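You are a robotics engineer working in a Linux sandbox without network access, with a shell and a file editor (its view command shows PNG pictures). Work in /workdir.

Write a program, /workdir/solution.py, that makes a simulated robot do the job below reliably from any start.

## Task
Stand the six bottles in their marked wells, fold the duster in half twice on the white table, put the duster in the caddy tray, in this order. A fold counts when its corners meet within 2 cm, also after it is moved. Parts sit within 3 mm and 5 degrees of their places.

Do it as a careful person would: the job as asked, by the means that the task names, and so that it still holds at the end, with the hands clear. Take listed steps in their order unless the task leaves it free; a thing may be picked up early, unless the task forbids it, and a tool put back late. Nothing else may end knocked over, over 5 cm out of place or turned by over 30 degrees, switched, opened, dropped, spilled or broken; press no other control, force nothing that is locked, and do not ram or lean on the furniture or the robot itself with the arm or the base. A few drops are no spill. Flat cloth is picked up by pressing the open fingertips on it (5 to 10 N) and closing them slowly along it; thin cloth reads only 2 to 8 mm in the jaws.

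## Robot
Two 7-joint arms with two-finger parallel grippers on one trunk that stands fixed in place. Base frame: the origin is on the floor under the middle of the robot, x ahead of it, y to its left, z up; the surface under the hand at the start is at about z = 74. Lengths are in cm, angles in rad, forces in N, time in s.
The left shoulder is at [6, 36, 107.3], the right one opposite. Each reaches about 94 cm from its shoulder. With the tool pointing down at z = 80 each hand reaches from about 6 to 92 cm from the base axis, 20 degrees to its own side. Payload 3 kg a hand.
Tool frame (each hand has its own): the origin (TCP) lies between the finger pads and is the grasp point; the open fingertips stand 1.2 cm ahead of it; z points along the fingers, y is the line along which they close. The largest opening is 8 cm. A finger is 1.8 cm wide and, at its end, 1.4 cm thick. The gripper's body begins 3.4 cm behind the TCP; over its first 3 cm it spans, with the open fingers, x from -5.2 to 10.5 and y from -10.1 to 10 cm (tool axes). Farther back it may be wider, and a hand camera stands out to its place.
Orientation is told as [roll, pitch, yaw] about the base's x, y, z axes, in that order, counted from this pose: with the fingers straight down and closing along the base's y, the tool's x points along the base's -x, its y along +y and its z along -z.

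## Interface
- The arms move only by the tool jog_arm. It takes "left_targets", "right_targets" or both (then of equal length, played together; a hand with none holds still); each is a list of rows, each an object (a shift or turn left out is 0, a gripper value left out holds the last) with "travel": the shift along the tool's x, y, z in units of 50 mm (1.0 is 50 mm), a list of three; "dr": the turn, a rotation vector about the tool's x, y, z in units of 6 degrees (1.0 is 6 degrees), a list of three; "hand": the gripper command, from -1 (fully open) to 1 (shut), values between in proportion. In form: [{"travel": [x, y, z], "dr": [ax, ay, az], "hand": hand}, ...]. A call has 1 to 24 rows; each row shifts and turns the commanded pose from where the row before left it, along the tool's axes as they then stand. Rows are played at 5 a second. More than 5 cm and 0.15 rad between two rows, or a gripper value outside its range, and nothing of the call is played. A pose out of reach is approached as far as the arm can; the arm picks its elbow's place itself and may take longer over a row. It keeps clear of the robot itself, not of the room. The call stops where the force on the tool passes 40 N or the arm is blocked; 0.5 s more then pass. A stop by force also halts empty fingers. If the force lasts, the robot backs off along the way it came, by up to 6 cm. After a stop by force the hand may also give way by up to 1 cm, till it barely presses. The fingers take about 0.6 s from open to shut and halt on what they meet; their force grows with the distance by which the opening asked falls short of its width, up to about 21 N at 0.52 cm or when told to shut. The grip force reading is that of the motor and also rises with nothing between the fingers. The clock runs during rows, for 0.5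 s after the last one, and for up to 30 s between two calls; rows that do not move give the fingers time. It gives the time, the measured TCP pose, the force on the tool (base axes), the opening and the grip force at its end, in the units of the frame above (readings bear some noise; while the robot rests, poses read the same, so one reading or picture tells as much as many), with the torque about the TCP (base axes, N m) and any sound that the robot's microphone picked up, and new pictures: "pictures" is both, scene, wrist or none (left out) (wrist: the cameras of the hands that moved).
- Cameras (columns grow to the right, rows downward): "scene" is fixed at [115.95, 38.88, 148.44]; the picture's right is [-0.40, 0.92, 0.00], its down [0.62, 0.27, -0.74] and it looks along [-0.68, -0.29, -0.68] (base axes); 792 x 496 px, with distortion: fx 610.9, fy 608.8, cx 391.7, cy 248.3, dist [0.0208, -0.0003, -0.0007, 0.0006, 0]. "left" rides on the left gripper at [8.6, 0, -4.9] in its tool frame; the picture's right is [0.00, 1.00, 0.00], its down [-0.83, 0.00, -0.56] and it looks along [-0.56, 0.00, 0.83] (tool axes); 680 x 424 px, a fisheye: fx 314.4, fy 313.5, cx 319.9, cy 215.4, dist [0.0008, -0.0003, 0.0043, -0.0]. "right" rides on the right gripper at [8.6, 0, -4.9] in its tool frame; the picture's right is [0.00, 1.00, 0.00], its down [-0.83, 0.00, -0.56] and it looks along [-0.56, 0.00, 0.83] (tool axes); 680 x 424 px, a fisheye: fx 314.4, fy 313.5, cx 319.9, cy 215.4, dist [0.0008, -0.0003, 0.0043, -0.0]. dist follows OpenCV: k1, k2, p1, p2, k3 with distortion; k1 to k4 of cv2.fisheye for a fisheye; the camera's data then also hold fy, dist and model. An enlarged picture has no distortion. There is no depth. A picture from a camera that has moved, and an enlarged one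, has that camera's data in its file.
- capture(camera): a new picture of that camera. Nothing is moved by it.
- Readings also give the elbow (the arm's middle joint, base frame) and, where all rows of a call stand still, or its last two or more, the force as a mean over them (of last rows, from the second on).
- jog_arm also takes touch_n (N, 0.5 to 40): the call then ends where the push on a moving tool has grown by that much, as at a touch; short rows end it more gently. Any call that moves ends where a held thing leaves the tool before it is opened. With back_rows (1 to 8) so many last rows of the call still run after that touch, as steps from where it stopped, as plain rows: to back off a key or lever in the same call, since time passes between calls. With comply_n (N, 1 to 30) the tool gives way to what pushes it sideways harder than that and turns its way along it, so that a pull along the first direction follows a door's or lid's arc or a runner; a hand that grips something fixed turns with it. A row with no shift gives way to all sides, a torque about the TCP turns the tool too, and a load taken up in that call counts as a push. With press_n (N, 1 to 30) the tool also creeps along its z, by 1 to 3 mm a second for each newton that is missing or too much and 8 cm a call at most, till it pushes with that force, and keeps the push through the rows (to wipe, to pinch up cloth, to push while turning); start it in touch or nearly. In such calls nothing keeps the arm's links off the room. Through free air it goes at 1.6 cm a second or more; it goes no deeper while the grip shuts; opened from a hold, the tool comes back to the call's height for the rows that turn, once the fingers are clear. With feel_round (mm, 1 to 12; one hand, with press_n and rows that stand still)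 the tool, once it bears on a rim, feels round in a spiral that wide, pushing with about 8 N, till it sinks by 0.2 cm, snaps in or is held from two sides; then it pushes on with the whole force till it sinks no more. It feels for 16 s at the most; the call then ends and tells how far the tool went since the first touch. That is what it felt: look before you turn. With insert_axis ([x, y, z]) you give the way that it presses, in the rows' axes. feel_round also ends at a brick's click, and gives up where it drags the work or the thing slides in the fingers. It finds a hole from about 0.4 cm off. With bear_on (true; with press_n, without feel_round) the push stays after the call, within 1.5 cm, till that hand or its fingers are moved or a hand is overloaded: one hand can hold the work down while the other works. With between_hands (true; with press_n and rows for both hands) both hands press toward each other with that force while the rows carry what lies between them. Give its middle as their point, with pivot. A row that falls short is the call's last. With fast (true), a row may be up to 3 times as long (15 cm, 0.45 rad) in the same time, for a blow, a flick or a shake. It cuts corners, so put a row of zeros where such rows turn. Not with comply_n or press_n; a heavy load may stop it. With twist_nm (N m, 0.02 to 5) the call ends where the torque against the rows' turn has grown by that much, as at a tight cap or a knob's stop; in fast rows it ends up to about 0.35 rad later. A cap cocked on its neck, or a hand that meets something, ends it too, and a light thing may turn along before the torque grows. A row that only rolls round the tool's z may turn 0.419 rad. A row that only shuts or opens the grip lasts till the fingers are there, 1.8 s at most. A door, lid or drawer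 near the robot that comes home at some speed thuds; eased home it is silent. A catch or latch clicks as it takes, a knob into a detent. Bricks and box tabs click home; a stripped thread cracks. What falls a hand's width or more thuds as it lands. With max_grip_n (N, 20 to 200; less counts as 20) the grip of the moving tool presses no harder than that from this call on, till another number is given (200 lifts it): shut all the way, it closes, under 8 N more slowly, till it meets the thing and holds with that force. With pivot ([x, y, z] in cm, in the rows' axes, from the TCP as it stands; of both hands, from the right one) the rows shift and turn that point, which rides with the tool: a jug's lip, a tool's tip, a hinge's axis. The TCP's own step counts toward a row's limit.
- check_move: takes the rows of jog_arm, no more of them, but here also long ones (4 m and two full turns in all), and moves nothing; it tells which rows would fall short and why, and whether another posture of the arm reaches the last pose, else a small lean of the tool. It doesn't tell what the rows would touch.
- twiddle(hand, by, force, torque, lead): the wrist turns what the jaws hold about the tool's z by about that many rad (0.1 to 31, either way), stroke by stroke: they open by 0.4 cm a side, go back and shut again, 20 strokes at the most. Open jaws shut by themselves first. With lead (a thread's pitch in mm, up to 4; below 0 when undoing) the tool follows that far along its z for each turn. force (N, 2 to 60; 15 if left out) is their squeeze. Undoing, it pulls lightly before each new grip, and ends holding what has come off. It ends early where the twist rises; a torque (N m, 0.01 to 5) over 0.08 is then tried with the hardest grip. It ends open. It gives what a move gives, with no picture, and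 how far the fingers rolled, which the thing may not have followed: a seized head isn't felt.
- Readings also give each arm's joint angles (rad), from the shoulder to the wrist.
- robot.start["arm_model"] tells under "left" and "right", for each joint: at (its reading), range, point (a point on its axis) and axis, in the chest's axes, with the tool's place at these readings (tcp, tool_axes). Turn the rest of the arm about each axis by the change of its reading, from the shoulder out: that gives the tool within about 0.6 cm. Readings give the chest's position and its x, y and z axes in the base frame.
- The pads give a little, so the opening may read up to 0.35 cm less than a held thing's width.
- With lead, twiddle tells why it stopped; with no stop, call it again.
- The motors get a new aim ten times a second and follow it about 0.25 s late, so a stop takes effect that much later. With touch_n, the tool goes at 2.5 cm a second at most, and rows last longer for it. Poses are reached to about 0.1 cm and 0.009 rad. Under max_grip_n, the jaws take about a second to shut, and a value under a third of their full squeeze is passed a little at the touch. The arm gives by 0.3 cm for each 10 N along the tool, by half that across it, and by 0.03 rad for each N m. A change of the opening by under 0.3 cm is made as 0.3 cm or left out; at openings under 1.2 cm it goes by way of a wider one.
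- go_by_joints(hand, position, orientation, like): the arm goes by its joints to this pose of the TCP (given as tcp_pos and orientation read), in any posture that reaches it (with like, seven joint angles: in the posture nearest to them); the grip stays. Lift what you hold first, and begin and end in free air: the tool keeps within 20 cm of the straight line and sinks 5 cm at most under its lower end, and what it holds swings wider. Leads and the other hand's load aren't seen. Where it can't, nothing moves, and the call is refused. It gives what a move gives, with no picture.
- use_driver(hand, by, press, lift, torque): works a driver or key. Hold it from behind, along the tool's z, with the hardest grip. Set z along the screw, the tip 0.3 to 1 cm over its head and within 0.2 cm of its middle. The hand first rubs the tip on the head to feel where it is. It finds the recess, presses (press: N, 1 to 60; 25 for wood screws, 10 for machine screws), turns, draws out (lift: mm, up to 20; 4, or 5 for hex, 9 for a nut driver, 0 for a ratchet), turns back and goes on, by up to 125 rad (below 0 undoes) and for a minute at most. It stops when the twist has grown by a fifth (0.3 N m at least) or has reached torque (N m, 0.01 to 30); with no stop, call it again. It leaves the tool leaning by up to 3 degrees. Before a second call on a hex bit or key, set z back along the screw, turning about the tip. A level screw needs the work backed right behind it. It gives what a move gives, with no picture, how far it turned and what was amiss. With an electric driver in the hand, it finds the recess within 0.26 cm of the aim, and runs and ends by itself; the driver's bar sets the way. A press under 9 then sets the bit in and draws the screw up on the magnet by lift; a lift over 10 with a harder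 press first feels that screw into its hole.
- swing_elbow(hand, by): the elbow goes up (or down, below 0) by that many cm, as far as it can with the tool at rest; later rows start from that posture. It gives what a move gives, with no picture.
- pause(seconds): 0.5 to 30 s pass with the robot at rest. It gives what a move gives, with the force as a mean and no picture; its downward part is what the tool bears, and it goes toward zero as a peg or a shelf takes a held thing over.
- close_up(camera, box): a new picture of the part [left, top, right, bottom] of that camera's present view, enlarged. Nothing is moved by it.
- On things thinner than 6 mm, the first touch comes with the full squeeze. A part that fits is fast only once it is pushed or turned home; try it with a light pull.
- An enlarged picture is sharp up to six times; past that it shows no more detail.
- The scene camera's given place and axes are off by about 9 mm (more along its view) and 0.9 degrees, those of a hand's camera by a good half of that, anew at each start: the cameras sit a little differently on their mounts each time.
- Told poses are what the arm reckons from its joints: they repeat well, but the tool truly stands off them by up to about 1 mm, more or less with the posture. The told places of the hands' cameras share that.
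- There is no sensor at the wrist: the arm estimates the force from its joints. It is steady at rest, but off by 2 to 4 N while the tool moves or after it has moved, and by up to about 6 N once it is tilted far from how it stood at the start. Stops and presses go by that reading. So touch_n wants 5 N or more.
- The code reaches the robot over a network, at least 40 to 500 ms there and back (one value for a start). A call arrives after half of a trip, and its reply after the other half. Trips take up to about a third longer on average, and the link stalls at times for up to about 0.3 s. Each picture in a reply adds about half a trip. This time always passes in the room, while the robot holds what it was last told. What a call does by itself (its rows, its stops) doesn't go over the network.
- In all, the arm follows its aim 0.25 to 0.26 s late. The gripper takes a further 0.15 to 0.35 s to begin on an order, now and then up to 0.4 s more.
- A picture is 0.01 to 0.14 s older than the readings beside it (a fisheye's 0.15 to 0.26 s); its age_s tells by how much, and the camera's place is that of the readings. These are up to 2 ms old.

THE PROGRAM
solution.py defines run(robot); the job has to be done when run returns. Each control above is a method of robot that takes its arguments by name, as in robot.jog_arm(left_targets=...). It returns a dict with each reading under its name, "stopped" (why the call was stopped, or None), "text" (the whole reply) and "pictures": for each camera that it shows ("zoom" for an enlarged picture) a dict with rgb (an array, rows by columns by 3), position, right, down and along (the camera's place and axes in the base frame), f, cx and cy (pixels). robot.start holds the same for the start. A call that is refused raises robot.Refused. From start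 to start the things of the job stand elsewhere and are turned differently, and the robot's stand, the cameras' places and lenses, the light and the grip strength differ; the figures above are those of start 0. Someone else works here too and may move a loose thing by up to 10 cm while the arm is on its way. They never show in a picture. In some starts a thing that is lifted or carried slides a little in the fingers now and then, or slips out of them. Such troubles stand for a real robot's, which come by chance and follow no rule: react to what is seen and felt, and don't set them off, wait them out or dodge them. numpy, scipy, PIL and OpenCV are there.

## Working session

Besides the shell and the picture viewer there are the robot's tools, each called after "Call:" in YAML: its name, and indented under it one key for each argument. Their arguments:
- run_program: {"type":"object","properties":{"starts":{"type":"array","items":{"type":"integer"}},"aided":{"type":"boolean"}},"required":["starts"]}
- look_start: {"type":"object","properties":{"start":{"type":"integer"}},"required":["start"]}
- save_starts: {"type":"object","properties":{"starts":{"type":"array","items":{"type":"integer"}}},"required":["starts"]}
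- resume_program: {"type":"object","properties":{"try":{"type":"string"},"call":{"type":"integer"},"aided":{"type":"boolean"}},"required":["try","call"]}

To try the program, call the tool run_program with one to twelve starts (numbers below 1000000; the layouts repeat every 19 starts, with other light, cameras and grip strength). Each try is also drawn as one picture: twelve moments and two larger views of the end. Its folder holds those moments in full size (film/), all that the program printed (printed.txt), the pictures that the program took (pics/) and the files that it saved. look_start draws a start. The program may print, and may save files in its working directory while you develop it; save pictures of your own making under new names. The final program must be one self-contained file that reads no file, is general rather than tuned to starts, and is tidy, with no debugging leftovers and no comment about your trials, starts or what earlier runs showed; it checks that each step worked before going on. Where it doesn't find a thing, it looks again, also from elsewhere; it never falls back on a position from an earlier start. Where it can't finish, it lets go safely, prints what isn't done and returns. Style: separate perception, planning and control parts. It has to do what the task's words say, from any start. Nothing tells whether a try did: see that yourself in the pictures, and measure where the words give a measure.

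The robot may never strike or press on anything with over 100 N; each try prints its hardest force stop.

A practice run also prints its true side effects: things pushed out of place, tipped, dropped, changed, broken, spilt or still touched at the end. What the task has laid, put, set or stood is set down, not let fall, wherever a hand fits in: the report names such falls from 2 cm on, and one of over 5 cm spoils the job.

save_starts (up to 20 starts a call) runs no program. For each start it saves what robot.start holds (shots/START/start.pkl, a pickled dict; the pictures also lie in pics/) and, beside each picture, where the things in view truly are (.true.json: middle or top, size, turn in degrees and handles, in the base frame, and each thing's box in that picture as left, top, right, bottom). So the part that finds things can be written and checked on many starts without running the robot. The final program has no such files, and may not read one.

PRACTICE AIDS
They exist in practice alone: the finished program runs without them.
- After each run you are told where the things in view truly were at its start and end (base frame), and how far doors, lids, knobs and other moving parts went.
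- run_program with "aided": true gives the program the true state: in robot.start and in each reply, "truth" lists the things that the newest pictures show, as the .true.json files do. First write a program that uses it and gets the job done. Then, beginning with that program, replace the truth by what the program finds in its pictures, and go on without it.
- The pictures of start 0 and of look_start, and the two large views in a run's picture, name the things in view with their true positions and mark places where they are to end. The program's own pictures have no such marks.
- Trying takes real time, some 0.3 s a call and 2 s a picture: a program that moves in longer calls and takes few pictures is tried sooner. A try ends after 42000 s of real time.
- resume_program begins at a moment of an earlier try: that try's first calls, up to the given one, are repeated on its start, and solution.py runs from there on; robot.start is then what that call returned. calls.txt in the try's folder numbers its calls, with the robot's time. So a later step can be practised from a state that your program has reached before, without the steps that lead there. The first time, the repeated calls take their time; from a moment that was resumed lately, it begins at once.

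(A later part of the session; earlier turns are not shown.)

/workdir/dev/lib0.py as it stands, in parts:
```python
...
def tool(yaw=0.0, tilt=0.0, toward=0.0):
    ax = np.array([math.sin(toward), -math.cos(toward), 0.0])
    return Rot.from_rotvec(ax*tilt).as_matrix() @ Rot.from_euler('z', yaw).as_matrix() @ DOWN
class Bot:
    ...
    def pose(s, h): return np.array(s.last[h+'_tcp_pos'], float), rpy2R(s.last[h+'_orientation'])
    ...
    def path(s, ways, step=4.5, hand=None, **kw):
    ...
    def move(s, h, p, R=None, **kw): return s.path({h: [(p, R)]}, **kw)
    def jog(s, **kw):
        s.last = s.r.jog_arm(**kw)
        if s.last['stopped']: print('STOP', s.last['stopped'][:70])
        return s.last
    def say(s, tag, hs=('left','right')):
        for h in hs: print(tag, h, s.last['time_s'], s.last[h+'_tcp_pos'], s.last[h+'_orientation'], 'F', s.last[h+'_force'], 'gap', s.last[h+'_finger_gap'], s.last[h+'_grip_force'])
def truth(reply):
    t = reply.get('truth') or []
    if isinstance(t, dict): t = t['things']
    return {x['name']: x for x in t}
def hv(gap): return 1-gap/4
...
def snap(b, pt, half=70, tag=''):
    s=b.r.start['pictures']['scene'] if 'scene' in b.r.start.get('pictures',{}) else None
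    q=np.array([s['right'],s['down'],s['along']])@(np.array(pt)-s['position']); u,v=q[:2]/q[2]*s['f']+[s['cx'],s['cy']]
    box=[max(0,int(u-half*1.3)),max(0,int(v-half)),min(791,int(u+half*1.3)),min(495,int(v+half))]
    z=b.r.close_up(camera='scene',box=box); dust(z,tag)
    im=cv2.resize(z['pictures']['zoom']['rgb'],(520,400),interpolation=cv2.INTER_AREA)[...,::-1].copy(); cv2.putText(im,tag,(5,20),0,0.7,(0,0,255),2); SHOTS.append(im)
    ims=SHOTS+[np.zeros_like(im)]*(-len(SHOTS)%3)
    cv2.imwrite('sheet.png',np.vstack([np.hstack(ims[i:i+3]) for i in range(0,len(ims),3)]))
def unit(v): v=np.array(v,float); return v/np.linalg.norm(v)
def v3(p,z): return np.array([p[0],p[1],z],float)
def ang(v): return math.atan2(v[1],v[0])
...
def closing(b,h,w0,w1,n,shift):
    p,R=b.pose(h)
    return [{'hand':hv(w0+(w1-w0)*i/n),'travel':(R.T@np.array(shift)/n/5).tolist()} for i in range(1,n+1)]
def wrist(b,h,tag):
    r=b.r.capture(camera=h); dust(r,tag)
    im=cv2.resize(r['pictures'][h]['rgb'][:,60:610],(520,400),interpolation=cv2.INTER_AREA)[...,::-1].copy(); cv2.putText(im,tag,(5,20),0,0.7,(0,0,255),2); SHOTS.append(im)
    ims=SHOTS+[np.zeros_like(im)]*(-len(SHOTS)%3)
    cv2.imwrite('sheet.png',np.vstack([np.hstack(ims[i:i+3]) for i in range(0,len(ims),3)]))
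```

View /workdir/tmp/a.png

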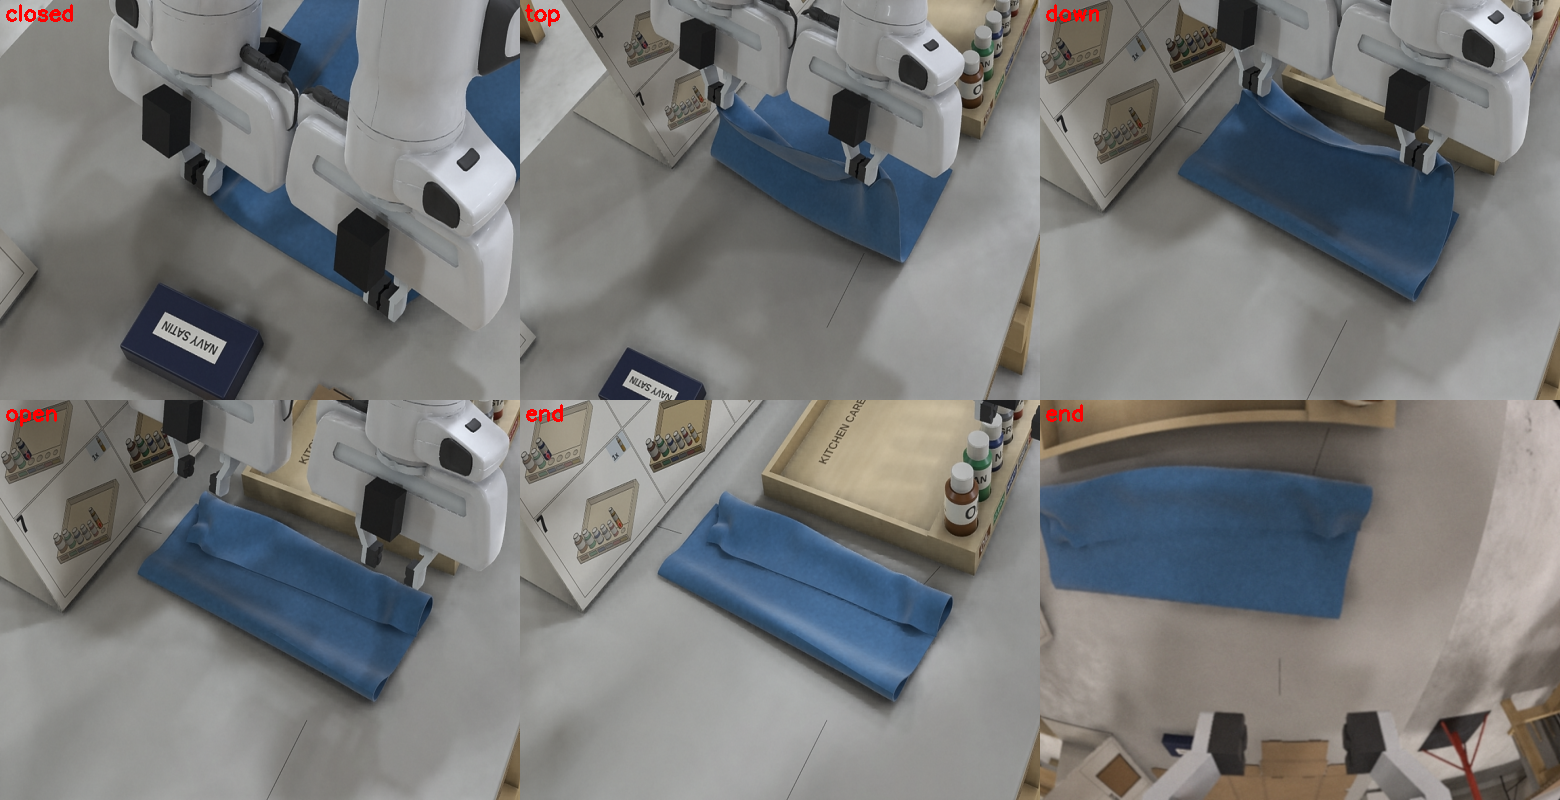

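```bash
cd /workdir/dev && cat > e5.py <<'EOF'
def run(robot):
    b = Bot(robot); T = truth(robot.start)
    A,B,C,D=[v3(c,0) for c in T['duster']['own_corners']]
    M=(A+B+C+D)/4
    u=unit(A-B+D-C); v=unit(A-D+B-C); yaw=ang(u); W=4.0
    side={'left':1,'right':-1}
    R={h:tool(yaw-side[h]*math.pi/2) for h in side}
    G={h: M+v*side[h]*10 for h in side}
    b.path({h:[(v3(G[h]+v*side[h]*2,106),R[h]),(v3(G[h],90),R[h]),(v3(G[h],76.0),R[h])] for h in side},hand=hv(W)); b.say('pre')
    b.jog(**{h+'_targets':[{}]*5 for h in side},press_n=7); b.say('press')
    b.jog(**{h+'_targets':closing(b,h,W,0,8,[0,0,0])+[{'hand':1}]*3 for h in side},press_n=7); b.say('closed')
    snap(b,v3(M,76),130,'closed')
    b.path({h:[(v3(G[h],83),R[h])] for h in side},step=1.5)
    snap(b,v3(M,78),130,'half')
    X=M+u*-10
    b.path({h:[(v3(G[h],90),R[h]),(v3(G[h]-u*12,92),R[h])] for h in side},step=1.5); b.say('top')
    snap(b,v3(M-u*8,80),130,'top')
    b.path({h:[(v3(G[h]-u*11,89),R[h]),(v3(G[h]-u*3,82),R[h])] for h in side},step=1.5)
    snap(b,v3(M-u*8,78),130,'laying')
    b.path({h:[(v3(G[h]+u*3,76.3),R[h])] for h in side},step=1.5); b.say('end')
    snap(b,v3(M-u*4,76),130,'down')
    b.jog(**{h+'_targets':closing(b,h,0,W,4,[0,0,0])+[{}]*2 for h in side})
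    b.path({h:[(b.pose(h)[0]+[0,0,5],R[h])] for h in side},step=1.5)
    b.path({'left':[([60,22,100],tool(0))],'right':[([55,-15,108],tool(0))]})
    snap(b,v3(M-u*4,76),130,'end')
EOF
cat lib0.py e5.py > ../solution.py
```

```text
(no output)
```

Call:
resume_program:
  try: "006_start0"
  call: 68
  aided: true

```text
start 0: the program ran to its end; ended at 146 s after 16 calls; force stops 0; side effects: none; picture: runs/009_start0/film.png
truly, at the start (base frame, cm): wood oil bottle middle [63.5, 20.4, 78.3], turned 177.0 degrees; door cleaner bottle middle [69.1, 19.8, 78.3], turned -100.0 degrees; navy paint bottle middle [30.7, 20.5, 77.8], turned 26.0 degrees; grey paint bottle middle [79.6, 19.3, 77.8], turned -15.0 degrees; cherry stain bottle middle [54.0, 21.7, 78.0], turned 157.0 degrees; wood glue bottle middle [48.1, 24.3, 78.3], turned 165.0 degrees; duster middle [71.2, -0.4, 74.1], its own corners [[87.3, 12.7, 74.1], [58.2, 15.8, 74.2], [54.8, -13.7, 74.1], [84.4, -16.8, 74.2]], 100% lying open; white table top [84.0, -6.0, 74.0], turned -180.0 degrees; caddy tray top [39.5, 0.9, 74.6], turned -180.0 degrees; leaflet middle [51.8, -27.9, 87.3], turned 176.0 degrees; care caddy middle [39.5, 3.3, 75.5], turned -180.0 degrees
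truly, at the end (base frame, cm): wood oil bottle middle [49.6, 13.7, 78.9], turned 177.0 degrees; door cleaner bottle middle [45.0, 13.8, 78.9], turned -100.0 degrees; navy paint bottle middle [40.7, 13.8, 78.4], turned 26.0 degrees; grey paint bottle middle [36.6, 13.7, 78.4], turned -15.0 degrees; cherry stain bottle middle [32.6, 13.9, 78.6], turned 156.0 degrees; wood glue bottle middle [28.8, 13.9, 78.9], turned 165.0 degrees; duster middle [68.2, -0.1, 74.2], its own corners [[63.1, 15.2, 74.1], [62.7, 15.1, 74.4], [59.3, -14.1, 74.2], [60.0, -14.3, 74.1]], 52% lying open; white table top [84.0, -6.0, 74.0], turned -180.0 degrees; caddy tray top [39.5, 0.9, 74.6], turned -180.0 degrees; leaflet middle [51.8, -27.9, 87.3], turned 176.0 degrees; care caddy middle [39.5, 3.3, 75.5], turned -180.0 degrees
truly, parts that move: brown mailer right inner wall turns from 90 (shut) to 0 (open) degrees: 0 at the start, 0 to 0 on the way, 0 at the end; brown mailer right wall top turns from 90 (shut) to 0 (open) degrees: 0 at the start, 0 to 0 on the way, 0 at the end; brown mailer right outer wall turns from 90 (shut) to 0 (open) degrees: -0 at the start, -0 to -0 on the way, -0 at the end; brown mailer right back ear turns from 90 (shut) to 0 (open) degrees: 0 at the start, 0 to 0 on the way, 0 at the end; brown mailer right front ear turns from 90 (shut) to 0 (open) degrees: -0 at the start, -0 to -0 on the way, -0 at the end
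pre left 113.8 [72.21, 9.32, 75.97] [0.002, -0.005, -1.677] F [0.4, -1.3, 0.5] gap 3.97 0.1
pre right 113.8 [70.09, -10.47, 76.02] [0.0, 0.002, 1.466] F [0.0, 0.5, 1.9] gap 4.0 0.0
press left 115.4 [72.21, 9.27, 75.36] [0.002, -0.005, -1.677] F [-0.7, -0.2, 6.8] gap 3.97 0.3
press right 115.4 [70.12, -10.47, 75.35] [0.0, 0.0, 1.466] F [-0.2, -0.2, 2.2] gap 4.0 0.0
closed left 126.9 [72.26, 9.28, 75.36] [0.005, -0.003, -1.677] F [0.6, -1.3, 6.6] gap 0.22 20.5
closed right 126.9 [70.23, -10.42, 75.35] [-0.003, -0.002, 1.466] F [-0.2, 0.5, 7.6] gap 0.22 20.9
closed corners [[85.7, 12.8, 74.1], [60.2, 15.5, 74.2], [57.0, -13.9, 74.1], [82.6, -16.6, 74.2]] top 76.0 open 0.89 {'centre': [71.4, -0.4, 74.2]}
half corners [[81.9, 13.1, 74.1], [63.5, 15.2, 74.2], [60.1, -14.1, 74.1], [78.7, -16.1, 74.2]] top 82.8 open 0.64 {'centre': [71.0, -0.3, 76.7]}
top left 132.8 [60.31, 10.71, 91.88] [0.002, 0.002, -1.679] F [3.3, -3.6, 0.6] gap 0.22 21.1
top right 132.8 [58.18, -9.22, 92.05] [-0.002, -0.001, 1.466] F [-0.3, 1.9, 0.7] gap 0.22 20.9
top corners [[61.5, 15.4, 77.4], [60.6, 15.1, 77.1], [58.1, -14.0, 77.3], [59.2, -13.9, 77.4]] top 92.2 open 0.07 {'centre': [59.5, 0.8, 84.4]}
laying corners [[62.2, 15.4, 74.1], [61.8, 15.3, 74.4], [58.4, -13.9, 74.2], [59.6, -14.1, 74.1]] top 82.2 open 0.31 {'centre': [65.9, 0.3, 76.3]}
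end left 138.1 [75.12, 9.05, 76.29] [0.002, -0.003, -1.672] F [0.1, -2.4, 0.3] gap 0.22 20.9
end right 138.1 [73.1, -10.86, 76.29] [0.0, -0.001, 1.466] F [-1.3, 0.4, 0.9] gap 0.22 21.0
down corners [[63.0, 15.2, 74.1], [62.6, 15.1, 74.4], [59.3, -14.1, 74.2], [60.0, -14.3, 74.1]] top 76.5 open 0.48 {'centre': [68.1, -0.1, 74.3]}
end corners [[63.1, 15.2, 74.1], [62.7, 15.1, 74.4], [59.3, -14.1, 74.2], [60.0, -14.3, 74.1]] top 75.4 open 0.52 {'centre': [68.2, -0.1, 74.2]}
```

```bash
cd /workdir; cp $(ls -d runs/* | tail -1)/sheet.png tmp/a.png
```

```text
(no output)
```

View /workdir/tmp/a.png

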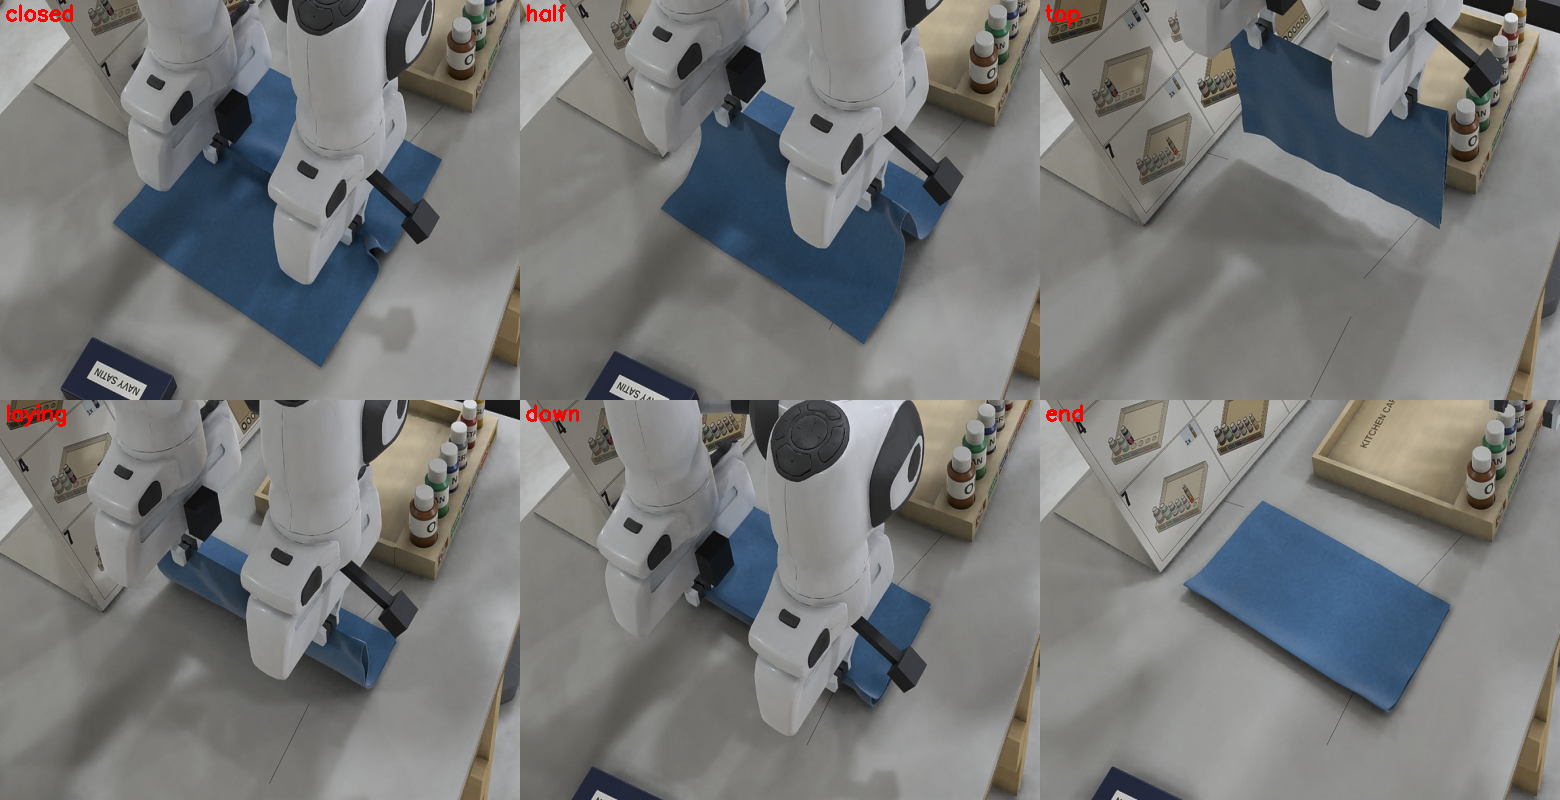

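```bash
cd /workdir/dev && tail -4 ../runs/009_start0/calls.txt; cat > e6.py <<'EOF'
def run(robot):
    b = Bot(robot); T = truth(robot.capture(camera='scene'))
    A,B,C,D=[v3(c,0) for c in T['duster']['own_corners']]
    L=(A+B)/2; Rr=(C+D)/2; v=unit(L-Rr); u=np.array([v[1],-v[0],0]); yaw=ang(u); W=4.0
    M=(L+Rr)/2+u*7.3; h='left'; R=tool(yaw)
    b.move('right',[45,-35,112],tool(0))
    b.path({h:[(v3(M,85),R),(v3(M,76.2),R)]},hand=hv(W))
    b.jog(**{h+'_targets':[{}]*4},press_n=7); b.say('press',[h])
    b.jog(**{h+'_targets':closing(b,h,W,0,5,[0,0,0])+[{'hand':1}]*3},press_n=7); b.say('closed',[h])
    snap(b,v3(M,76),110,'closed')
    b.path({h:[(v3(M,91),R),(v3(M-v*6,91),R)]},step=1.5); b.say('top',[h])
    snap(b,v3(M,82),110,'top')
    b.path({h:[(v3(M-v*5,89),R),(v3(M+v*3,82),R),(v3(M+v*9,76.6),R)]},step=1.5)
    b.jog(**{h+'_targets':closing(b,h,0,W,4,[0,0,0])+[{}]*2})
    b.path({h:[(b.pose(h)[0]+[0,0,5],R)]},step=1.5)
    b.path({'left':[([60,12,95],tool(0))]})
    snap(b,v3(M,76),110,'end')
    b.jog(left_targets=[{}]*2); wrist(b,h,'end')
    T = truth(robot.capture(camera='scene')); print(T['duster'])
    Cn=v3(np.mean(T['duster']['own_corners'],axis=0),0)
    G=M+v*((Cn-M)@v+11.0)
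    b.path({h:[(v3(G,85),R),(v3(G,76.6),R)]},hand=hv(W))
    b.jog(**{h+'_targets':[{}]*4},press_n=7); b.say('press',[h])
    b.jog(**{h+'_targets':closing(b,h,W,0,5,[0,0,0])+[{'hand':1}]*3},press_n=7); b.say('closed',[h])
    snap(b,v3(M,76),110,'closed')
    b.path({h:[(v3(G-v*3,80),R),(v3(G-v*9,92),R)]},step=1.5); b.say('top',[h])
    snap(b,v3(M,82),110,'top')
    R=tool(-math.pi/2)
    b.path({h:[(v3(G-v*9,95),R),([31,0,95],R),([32,0,88],R),([40,0,81],R),([44.5,0,77.5],R)]},step=2)
    snap(b,[40,0,78],110,'laid')
    b.jog(**{h+'_targets':closing(b,h,0,W,4,[0,0,0])+[{}]*2})
    b.path({h:[(b.pose(h)[0]+[0,0,5],R)]},step=1.5)
    b.path({'left':[([40,0,95],R)]})
    b.jog(left_targets=[{}]*2); wrist(b,h,'end')
    snap(b,[40,0,78],80,'end')
EOF
cat lib0.py e6.py > ../solution.py
```

```text
81 141.4 s jog_arm
82 142.9 s jog_arm
83 146.1 s jog_arm
84 146.2 s close_up
```

Call:
resume_program:
  try: "009_start0"
  call: 84
  aided: true

```text
start 0: the program crashed; ended at 160 s after 5 calls; force stops 0; side effects: care cloth is still touched; picture: runs/010_start0/film.png
truly, at the start (base frame, cm): wood oil bottle middle [63.5, 20.4, 78.3], turned 177.0 degrees; door cleaner bottle middle [69.1, 19.8, 78.3], turned -100.0 degrees; navy paint bottle middle [30.7, 20.5, 77.8], turned 26.0 degrees; grey paint bottle middle [79.6, 19.3, 77.8], turned -15.0 degrees; cherry stain bottle middle [54.0, 21.7, 78.0], turned 157.0 degrees; wood glue bottle middle [48.1, 24.3, 78.3], turned 165.0 degrees; duster middle [71.2, -0.4, 74.1], its own corners [[87.3, 12.7, 74.1], [58.2, 15.8, 74.2], [54.8, -13.7, 74.1], [84.4, -16.8, 74.2]], 100% lying open; white table top [84.0, -6.0, 74.0], turned -180.0 degrees; caddy tray top [39.5, 0.9, 74.6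], turned -180.0 degrees; leaflet middle [51.8, -27.9, 87.3], turned 176.0 degrees; care caddy middle [39.5, 3.3, 75.5], turned -180.0 degrees
truly, at the end (base frame, cm): wood oil bottle middle [49.6, 13.7, 78.9], turned 177.0 degrees; door cleaner bottle middle [45.0, 13.8, 78.9], turned -100.0 degrees; navy paint bottle middle [40.7, 13.8, 78.4], turned 26.0 degrees; grey paint bottle middle [36.6, 13.7, 78.4], turned -15.0 degrees; cherry stain bottle middle [32.6, 13.9, 78.6], turned 156.0 degrees; wood glue bottle middle [28.8, 13.9, 78.9], turned 165.0 degrees; duster middle [68.3, -0.1, 74.2], its own corners [[63.1, 14.9, 74.1], [62.8, 14.8, 74.4], [59.5, -13.7, 74.2], [60.2, -13.9, 74.1]], 50% lying open; white table top [84.0, -6.0, 74.0], turned -180.0 degrees; caddy tray top [39.5, 0.9, 74.6], turned -180.0 degrees; paint sample block middle [95.7, -4.5, 74.9], turned -87.0 degrees; care caddy middle [39.5, 3.3, 75.5], turned -180.0 degrees; brown mailer right inner wall middle [96.8, 11.2, 74.1], turned to 0.0 degrees (shut 90.0, open 0.0); leaflet middle [51.8, -27.9, 87.3], turned 176.0 degrees; brown mailer right wall top middle [100.5, 11.2, 74.1], turned to 0.0 degrees (shut 90.0, open 0.0); brown mailer right back ear middle [105.5, 2.3, 74.1], turned to 0.0 degrees (shut 90.0, open 0.0); brown mailer right outer wall middle [104.2, 11.2, 74.1], turned to -0.0 degrees (shut 90.0, open 0.0)
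truly, parts that move: brown mailer right inner wall turns from 90 (shut) to 0 (open) degrees: 0 at the start, 0 to 0 on the way, 0 at the end; brown mailer right wall top turns from 90 (shut) to 0 (open) degrees: 0 at the start, 0 to 0 on the way, 0 at the end; brown mailer right outer wall turns from 90 (shut) to 0 (open) degrees: -0 at the start, -0 to -0 on the way, -0 at the end; brown mailer right back ear turns from 90 (shut) to 0 (open) degrees: 0 at the start, 0 to 0 on the way, 0 at the end; brown mailer right front ear turns from 90 (shut) to 0 (open) degrees: -0 at the start, -0 to -0 on the way, -0 at the end; brown mailer right lid wing turns from 90 (shut) to 0 (open) degrees: 0 at the start, 0 to 0 on the way, 0 at the end
press left 152.5 [68.68, -0.33, 75.52] [0.002, -0.005, -0.108] F [-0.2, -1.2, 0.7] gap 4.02 0.0
closed left 160.2 [68.75, -0.35, 75.43] [-0.005, -0.004, -0.112] F [-1.3, -1.3, 6.9] gap 0.0 8.9
Traceback (most recent call last):
  File "solution.py", line 87, in run
    snap(b,v3(M,76),110,'closed')
    ~~~~^^^^^^^^^^^^^^^^^^^^^^^^^
  File "solution.py", line 59, in snap
    q=np.array([s['right'],s['down'],s['along']])@(np.array(pt)-s['position']); u,v=q[:2]/q[2]*s['f']+[s['cx'],s['cy']]
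                ~^^^^^^^^^
TypeError: 'NoneType' object is not subscriptable
```

```bash
cd /workdir; cp $(ls -d runs/* | tail -1)/sheet.png tmp/a.png
```

```text
cp: cannot stat 'runs/010_start0/sheet.png': No such file or directory
```

View /workdir/tmp/a.png

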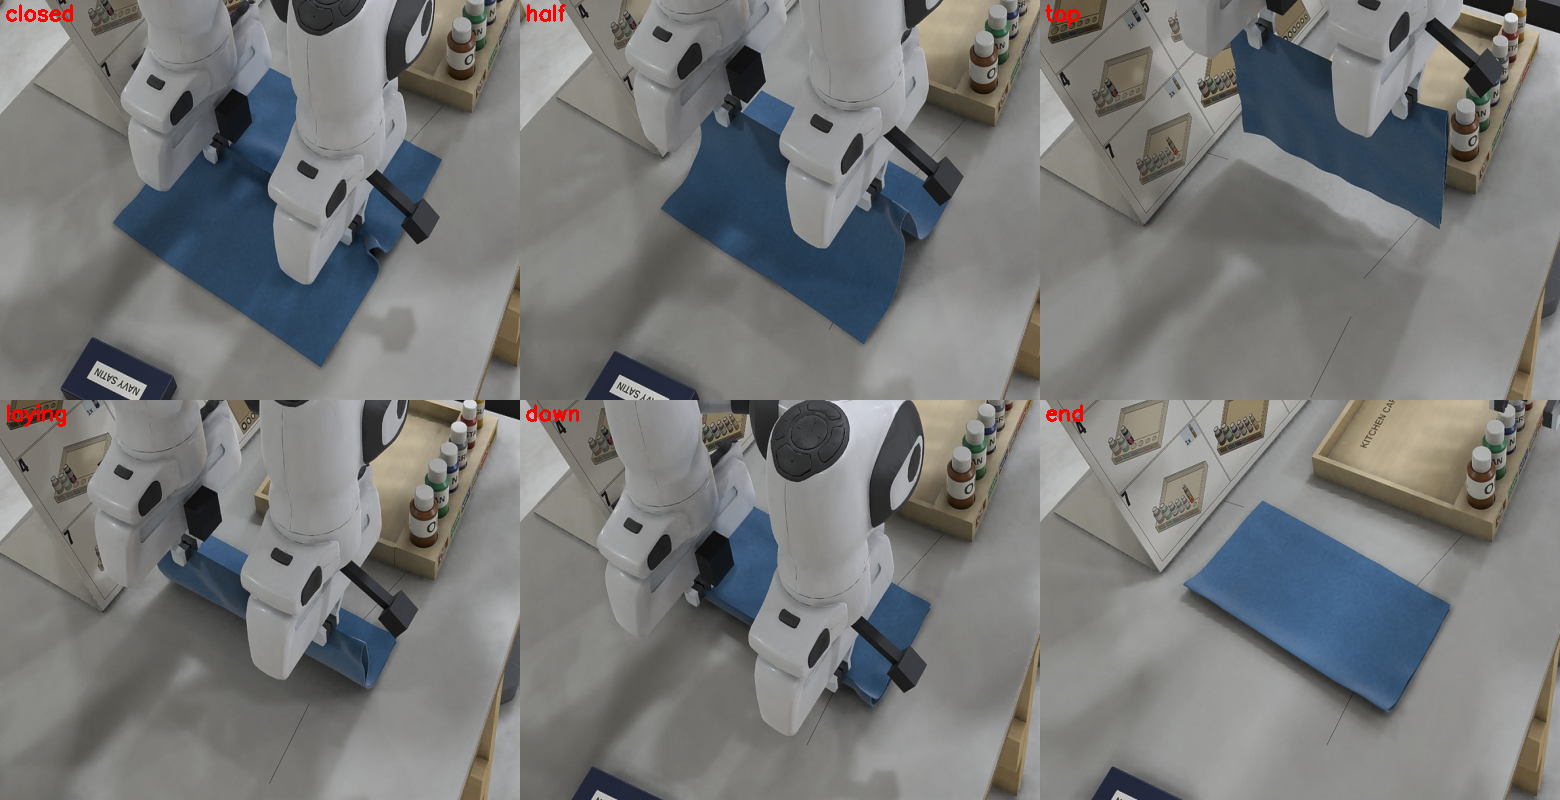

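```bash
cd /workdir/dev && python3 - <<'EOF'
s=open('lib0.py').read()
s=s.replace("""    s=b.r.start['pictures']['scene'] if 'scene' in b.r.start.get('pictures',{}) else None
""","""    if not hasattr(b,'sc'): b.sc=b.r.capture(camera='scene')['pictures']['scene']
    s=b.sc
""")
s+='''
def pinch(b,h,G,R,W,F,n=8,z0=76.3):
    b.path({h:[(v3(G,82),R),(v3(G,z0),R)]},hand=hv(W))
    for i in range(4):
        b.jog(**{h+'_targets':[{}]*4},press_n=F); b.say('press',[h])
        if b.last[h+'_force'][2]>F-2.5: break
    b.jog(**{h+'_targets':closing(b,h,W,0,n,[0,0,0])+[{'hand':1}]*2},press_n=F); b.say('closed',[h])
    return b.last[h+'_finger_gap']
'''
open('lib0.py','w').write(s)
EOF
cat > e6.py <<'EOF'
def run(robot):
    b = Bot(robot); r=robot.capture(camera='scene'); b.sc=r['pictures']['scene']; T = truth(r)
    A,B,C,D=[v3(c,0) for c in T['duster']['own_corners']]
    L=(A+B)/2; Rr=(C+D)/2; v=unit(L-Rr); u=np.array([v[1],-v[0],0]); yaw=ang(u); W=4.0
    M=(L+Rr)/2+u*7.3; h='left'; R=tool(yaw)
    for W,F in ((4,8),(6,9),(7.5,10)):
        g=pinch(b,h,M,R,W,F)
        snap(b,v3(M,76),90,'closed')
        if g>0.1: break
        b.move(h,v3(M,79),R)
    b.path({h:[(v3(M,82),R)]},step=1.5); b.say('half',[h])
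    snap(b,v3(M,79),110,'half')
    b.path({h:[(v3(M,91),R),(v3(M-v*6,91),R)]},step=1.5); b.say('top',[h])
    snap(b,v3(M,82),110,'top')
    b.path({h:[(v3(M-v*5,89),R),(v3(M+v*3,82),R),(v3(M+v*9,76.6),R)]},step=1.5)
    b.jog(**{h+'_targets':[{'hand':hv(W)}]})
    b.path({h:[(b.pose(h)[0]+[0,0,5],R)]},step=1.5)
    b.path({'left':[([60,12,95],tool(0))]})
    snap(b,v3(M,76),110,'end')
    b.jog(left_targets=[{}]*2); wrist(b,h,'end')
EOF
cat lib0.py e6.py > ../solution.py
```

```text
(no output)
```

Call:
resume_program:
  try: "009_start0"
  call: 84
  aided: true

```text
start 0: the program ran to its end; ended at 167 s after 17 calls; force stops 0; side effects: none; picture: runs/011_start0/film.png
truly, at the start (base frame, cm): wood oil bottle middle [63.5, 20.4, 78.3], turned 177.0 degrees; door cleaner bottle middle [69.1, 19.8, 78.3], turned -100.0 degrees; navy paint bottle middle [30.7, 20.5, 77.8], turned 26.0 degrees; grey paint bottle middle [79.6, 19.3, 77.8], turned -15.0 degrees; cherry stain bottle middle [54.0, 21.7, 78.0], turned 157.0 degrees; wood glue bottle middle [48.1, 24.3, 78.3], turned 165.0 degrees; duster middle [71.2, -0.4, 74.1], its own corners [[87.3, 12.7, 74.1], [58.2, 15.8, 74.2], [54.8, -13.7, 74.1], [84.4, -16.8, 74.2]], 100% lying open; white table top [84.0, -6.0, 74.0], turned -180.0 degrees; caddy tray top [39.5, 0.9, 74.6], turned -180.0 degrees; leaflet middle [51.8, -27.9, 87.3], turned 176.0 degrees; care caddy middle [39.5, 3.3, 75.5], turned -180.0 degrees
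truly, at the end (base frame, cm): wood oil bottle middle [49.6, 13.7, 78.9], turned 177.0 degrees; door cleaner bottle middle [45.0, 13.8, 78.9], turned -100.0 degrees; navy paint bottle middle [40.7, 13.8, 78.4], turned 26.0 degrees; grey paint bottle middle [36.6, 13.7, 78.4], turned -15.0 degrees; cherry stain bottle middle [32.6, 13.9, 78.6], turned 156.0 degrees; wood glue bottle middle [28.8, 13.9, 78.9], turned 165.0 degrees; duster middle [68.1, -0.5, 74.8], its own corners [[63.4, 13.7, 74.1], [60.9, 8.2, 74.4], [58.9, -7.3, 74.1], [60.7, -13.4, 74.2]], 44% lying open; white table top [84.0, -6.0, 74.0], turned -180.0 degrees; caddy tray top [39.5, 0.9, 74.6], turned -180.0 degrees; paint sample block middle [95.7, -4.5, 74.9], turned -87.0 degrees; leaflet middle [51.8, -27.9, 87.3], turned 176.0 degrees; care caddy middle [39.5, 3.3, 75.5], turned -180.0 degrees; brown mailer right inner wall middle [96.8, 11.2, 74.1], turned to 0.0 degrees (shut 90.0, open 0.0); brown mailer right wall top middle [100.5, 11.2, 74.1], turned to 0.0 degrees (shut 90.0, open 0.0); brown mailer right back ear middle [105.5, 2.3, 74.1], turned to 0.0 degrees (shut 90.0, open 0.0); brown mailer right outer wall middle [104.2, 11.2, 74.1], turned to -0.0 degrees (shut 90.0, open 0.0)
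truly, parts that move: brown mailer right inner wall turns from 90 (shut) to 0 (open) degrees: 0 at the start, 0 to 0 on the way, 0 at the end; brown mailer right wall top turns from 90 (shut) to 0 (open) degrees: 0 at the start, 0 to 0 on the way, 0 at the end; brown mailer right back ear turns from 90 (shut) to 0 (open) degrees: 0 at the start, 0 to 0 on the way, 0 at the end; brown mailer right outer wall turns from 90 (shut) to 0 (open) degrees: -0 at the start, -0 to -0 on the way, -0 at the end
press left 151.4 [68.51, -0.31, 75.58] [0.005, -0.003, -0.112] F [1.9, -1.1, 2.4] gap 4.02 0.1
press left 152.8 [68.56, -0.37, 75.44] [0.002, -0.005, -0.112] F [-2.0, -0.2, 6.9] gap 4.02 0.2
closed left 158.3 [68.63, -0.36, 75.42] [-0.002, -0.006, -0.112] F [3.1, -1.1, 7.4] gap 0.22 20.9
closed corners [[62.7, 13.8, 74.1], [62.5, 13.4, 74.3], [59.3, -11.9, 74.2], [60.1, -13.2, 74.1]] top 77.3 open 0.46 {'centre': [68.2, -0.2, 74.3]}
half left 160.3 [68.43, -0.3, 81.6] [0.005, 0.002, -0.105] F [0.5, -1.5, -0.3] gap 0.22 21.3
half corners [[63.1, 13.8, 74.1], [61.3, 10.3, 74.4], [59.1, -9.7, 74.2], [60.6, -13.3, 74.1]] top 81.6 open 0.43 {'centre': [67.8, -0.3, 75.6]}
top left 161.6 [68.46, -0.31, 83.34] [0.005, 0.002, -0.105] F [-0.1, -0.6, -0.7] gap 0.22 20.8
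top corners [[63.4, 13.7, 74.1], [60.9, 8.2, 74.4], [58.9, -7.3, 74.2], [60.8, -13.3, 74.2]] top 83.4 open 0.41 {'centre': [67.6, -0.3, 76.2]}
end corners [[63.4, 13.7, 74.1], [60.9, 8.2, 74.4], [58.9, -7.3, 74.1], [60.7, -13.4, 74.2]] top 80.1 open 0.44 {'centre': [68.1, -0.5, 74.8]}
end corners [[63.4, 13.7, 74.1], [60.9, 8.2, 74.4], [58.9, -7.3, 74.1], [60.7, -13.4, 74.2]] top 80.1 open 0.44 {'centre': [68.1, -0.5, 74.8]}
```

```bash
cd /workdir; rm tmp/a.png; cp $(ls -d runs/* | tail -1)/sheet.png tmp/a.png
```

```text
(no output)
```

View /workdir/tmp/a.png

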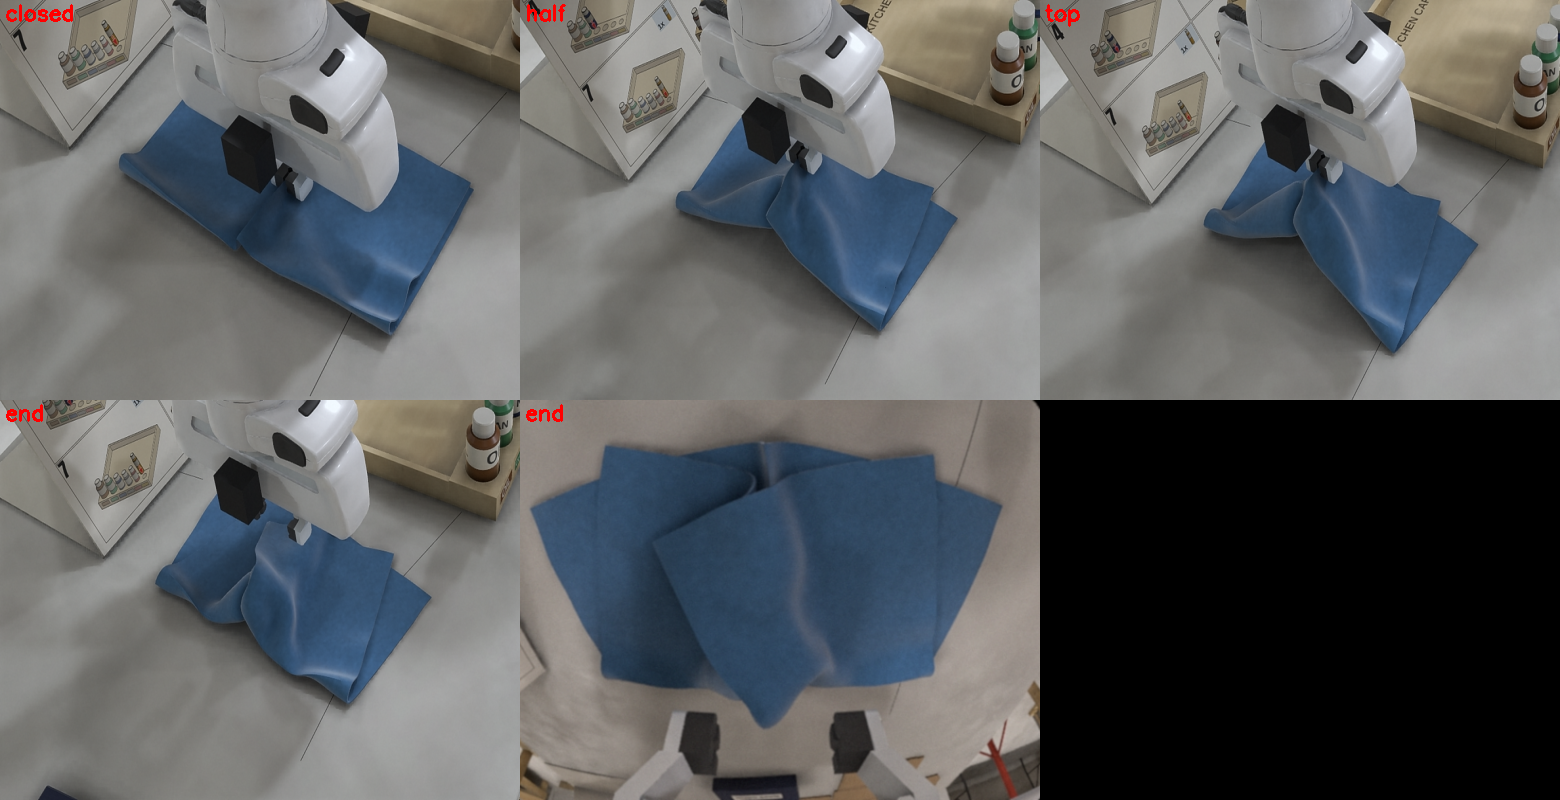

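```bash
cd /workdir/dev && cat > e6.py <<'EOF'
def run(robot):
    b = Bot(robot); r=robot.capture(camera='scene'); b.sc=r['pictures']['scene']; T = truth(r)
    A,B,C,D=[v3(c,0) for c in T['duster']['own_corners']]
    L=(A+B)/2; Rr=(C+D)/2; v=unit(L-Rr); u=np.array([v[1],-v[0],0]); yaw=ang(u); W=4.0
    M=(L+Rr)/2+u*7.3; h='left'; R=tool(yaw)
    b.move('right',[40,-40,115],tool(0))
    for W,F in ((7,9),):
        g=pinch(b,h,M,R,W,F,n=10,z0=75.8)
        snap(b,v3(M,76),90,'closed')
    b.path({h:[(v3(M,82),R)]},step=1.5); b.say('half',[h])
    snap(b,v3(M,79),110,'half')
    b.path({h:[(v3(M,90),R),(v3(M-v*6,90),R)]},step=1.5); b.say('top',[h])
    snap(b,v3(M,82),110,'top')
    b.path({h:[(v3(M-v*5,87),R),(v3(M+v*3,80),R),(v3(M+v*8,76.6),R)]},step=1.5)
    snap(b,v3(M,78),110,'down')
    b.jog(**{h+'_targets':[{'hand':hv(W)}]})
    b.path({h:[(b.pose(h)[0]+[0,0,5],R)]},step=1.5)
    b.path({'left':[([66,2,95],tool(0))]})
    snap(b,v3(M,76),110,'end')
    b.jog(left_targets=[{}]*2); wrist(b,h,'end')
EOF
cat lib0.py e6.py > ../solution.py
```

```text
(no output)
```

Call:
resume_program:
  try: "009_start0"
  call: 84
  aided: true

```text
start 0: the program ran to its end; ended at 175 s after 18 calls; force stops 0; side effects: none; picture: runs/012_start0/film.png
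truly, at the start (base frame, cm): wood oil bottle middle [63.5, 20.4, 78.3], turned 177.0 degrees; door cleaner bottle middle [69.1, 19.8, 78.3], turned -100.0 degrees; navy paint bottle middle [30.7, 20.5, 77.8], turned 26.0 degrees; grey paint bottle middle [79.6, 19.3, 77.8], turned -15.0 degrees; cherry stain bottle middle [54.0, 21.7, 78.0], turned 157.0 degrees; wood glue bottle middle [48.1, 24.3, 78.3], turned 165.0 degrees; duster middle [71.2, -0.4, 74.1], its own corners [[87.3, 12.7, 74.1], [58.2, 15.8, 74.2], [54.8, -13.7, 74.1], [84.4, -16.8, 74.2]], 100% lying open; white table top [84.0, -6.0, 74.0], turned -180.0 degrees; caddy tray top [39.5, 0.9, 74.6], turned -180.0 degrees; leaflet middle [51.8, -27.9, 87.3], turned 176.0 degrees; care caddy middle [39.5, 3.3, 75.5], turned -180.0 degrees
truly, at the end (base frame, cm): wood oil bottle middle [49.6, 13.7, 78.9], turned 177.0 degrees; door cleaner bottle middle [45.0, 13.8, 78.9], turned -100.0 degrees; navy paint bottle middle [40.7, 13.8, 78.4], turned 26.0 degrees; grey paint bottle middle [36.6, 13.7, 78.4], turned -15.0 degrees; cherry stain bottle middle [32.6, 13.9, 78.6], turned 156.0 degrees; wood glue bottle middle [28.8, 13.9, 78.9], turned 165.0 degrees; duster middle [68.5, 2.9, 74.5], its own corners [[61.7, -4.1, 74.1], [61.0, -1.8, 74.1], [60.1, -3.2, 74.3], [61.5, -4.9, 74.1]], 28% lying open; white table top [84.0, -6.0, 74.0], turned -180.0 degrees; caddy tray top [39.5, 0.9, 74.6], turned -180.0 degrees; care caddy middle [39.5, 3.3, 75.5], turned -180.0 degrees; leaflet middle [51.8, -27.9, 87.3], turned 176.0 degrees; paint sample block middle [95.7, -4.5, 74.9], turned -87.0 degrees; brown mailer right inner wall middle [96.8, 11.2, 74.1], turned to 0.0 degrees (shut 90.0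, open 0.0); brown mailer right wall top middle [100.5, 11.2, 74.1], turned to 0.0 degrees (shut 90.0, open 0.0); brown mailer right outer wall middle [104.2, 11.2, 74.1], turned to -0.0 degrees (shut 90.0, open 0.0); brown mailer right back ear middle [105.5, 2.3, 74.1], turned to 0.0 degrees (shut 90.0, open 0.0)
truly, parts that move: brown mailer right inner wall turns from 90 (shut) to 0 (open) degrees: 0 at the start, 0 to 0 on the way, 0 at the end; brown mailer right wall top turns from 90 (shut) to 0 (open) degrees: 0 at the start, 0 to 0 on the way, 0 at the end; brown mailer right back ear turns from 90 (shut) to 0 (open) degrees: 0 at the start, 0 to 0 on the way, 0 at the end; brown mailer right outer wall turns from 90 (shut) to 0 (open) degrees: -0 at the start, -0 to -0 on the way, -0 at the end; brown mailer right lid wing turns from 90 (shut) to 0 (open) degrees: 0 at the start, 0 to 0 on the way, 0 at the end
press left 152.6 [68.77, -0.31, 75.43] [0.002, -0.003, -0.11] F [-0.8, 0.4, 8.5] gap 7.02 0.0
closed left 159.8 [68.79, -0.3, 75.42] [-0.003, -0.009, -0.108] F [0.4, -0.7, 9.9] gap 0.32 20.9
closed corners [[62.9, 12.9, 74.1], [62.8, 12.3, 74.3], [59.7, -10.9, 74.3], [60.5, -12.4, 74.1]] top 77.4 open 0.42 {'centre': [68.2, -0.2, 74.5]}
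half left 161.8 [68.43, -0.29, 81.46] [0.009, 0.009, -0.106] F [1.7, -1.1, 0.7] gap 0.3 20.8
half corners [[61.8, 9.7, 74.1], [61.6, 8.9, 74.3], [59.4, -8.1, 74.2], [60.3, -9.6, 74.1]] top 83.1 open 0.34 {'centre': [67.8, -0.4, 76.6]}
top left 164.7 [67.83, -6.18, 89.99] [-0.009, 0.0, -0.113] F [1.0, 0.3, -0.4] gap 0.3 20.6
top corners [[60.9, -4.9, 75.3], [60.6, -3.8, 76.9], [60.5, -7.0, 76.6], [61.3, -5.6, 75.1]] top 91.5 open 0.1 {'centre': [67.3, -5.9, 83.1]}
down corners [[61.7, -4.1, 74.1], [61.0, -1.8, 74.1], [60.1, -3.2, 74.3], [61.5, -4.9, 74.1]] top 78.2 open 0.25 {'centre': [68.5, 2.7, 74.8]}
end corners [[61.7, -4.1, 74.1], [61.0, -1.8, 74.1], [60.1, -3.2, 74.3], [61.5, -4.9, 74.1]] top 77.0 open 0.28 {'centre': [68.5, 2.9, 74.5]}
end corners [[61.7, -4.1, 74.1], [61.0, -1.8, 74.1], [60.1, -3.2, 74.3], [61.5, -4.9, 74.1]] top 77.0 open 0.28 {'centre': [68.5, 2.9, 74.5]}
```

```bash
cd /workdir; rm tmp/a.png; cp $(ls -d runs/* | tail -1)/sheet.png tmp/a.png
```

```text
(no output)
```

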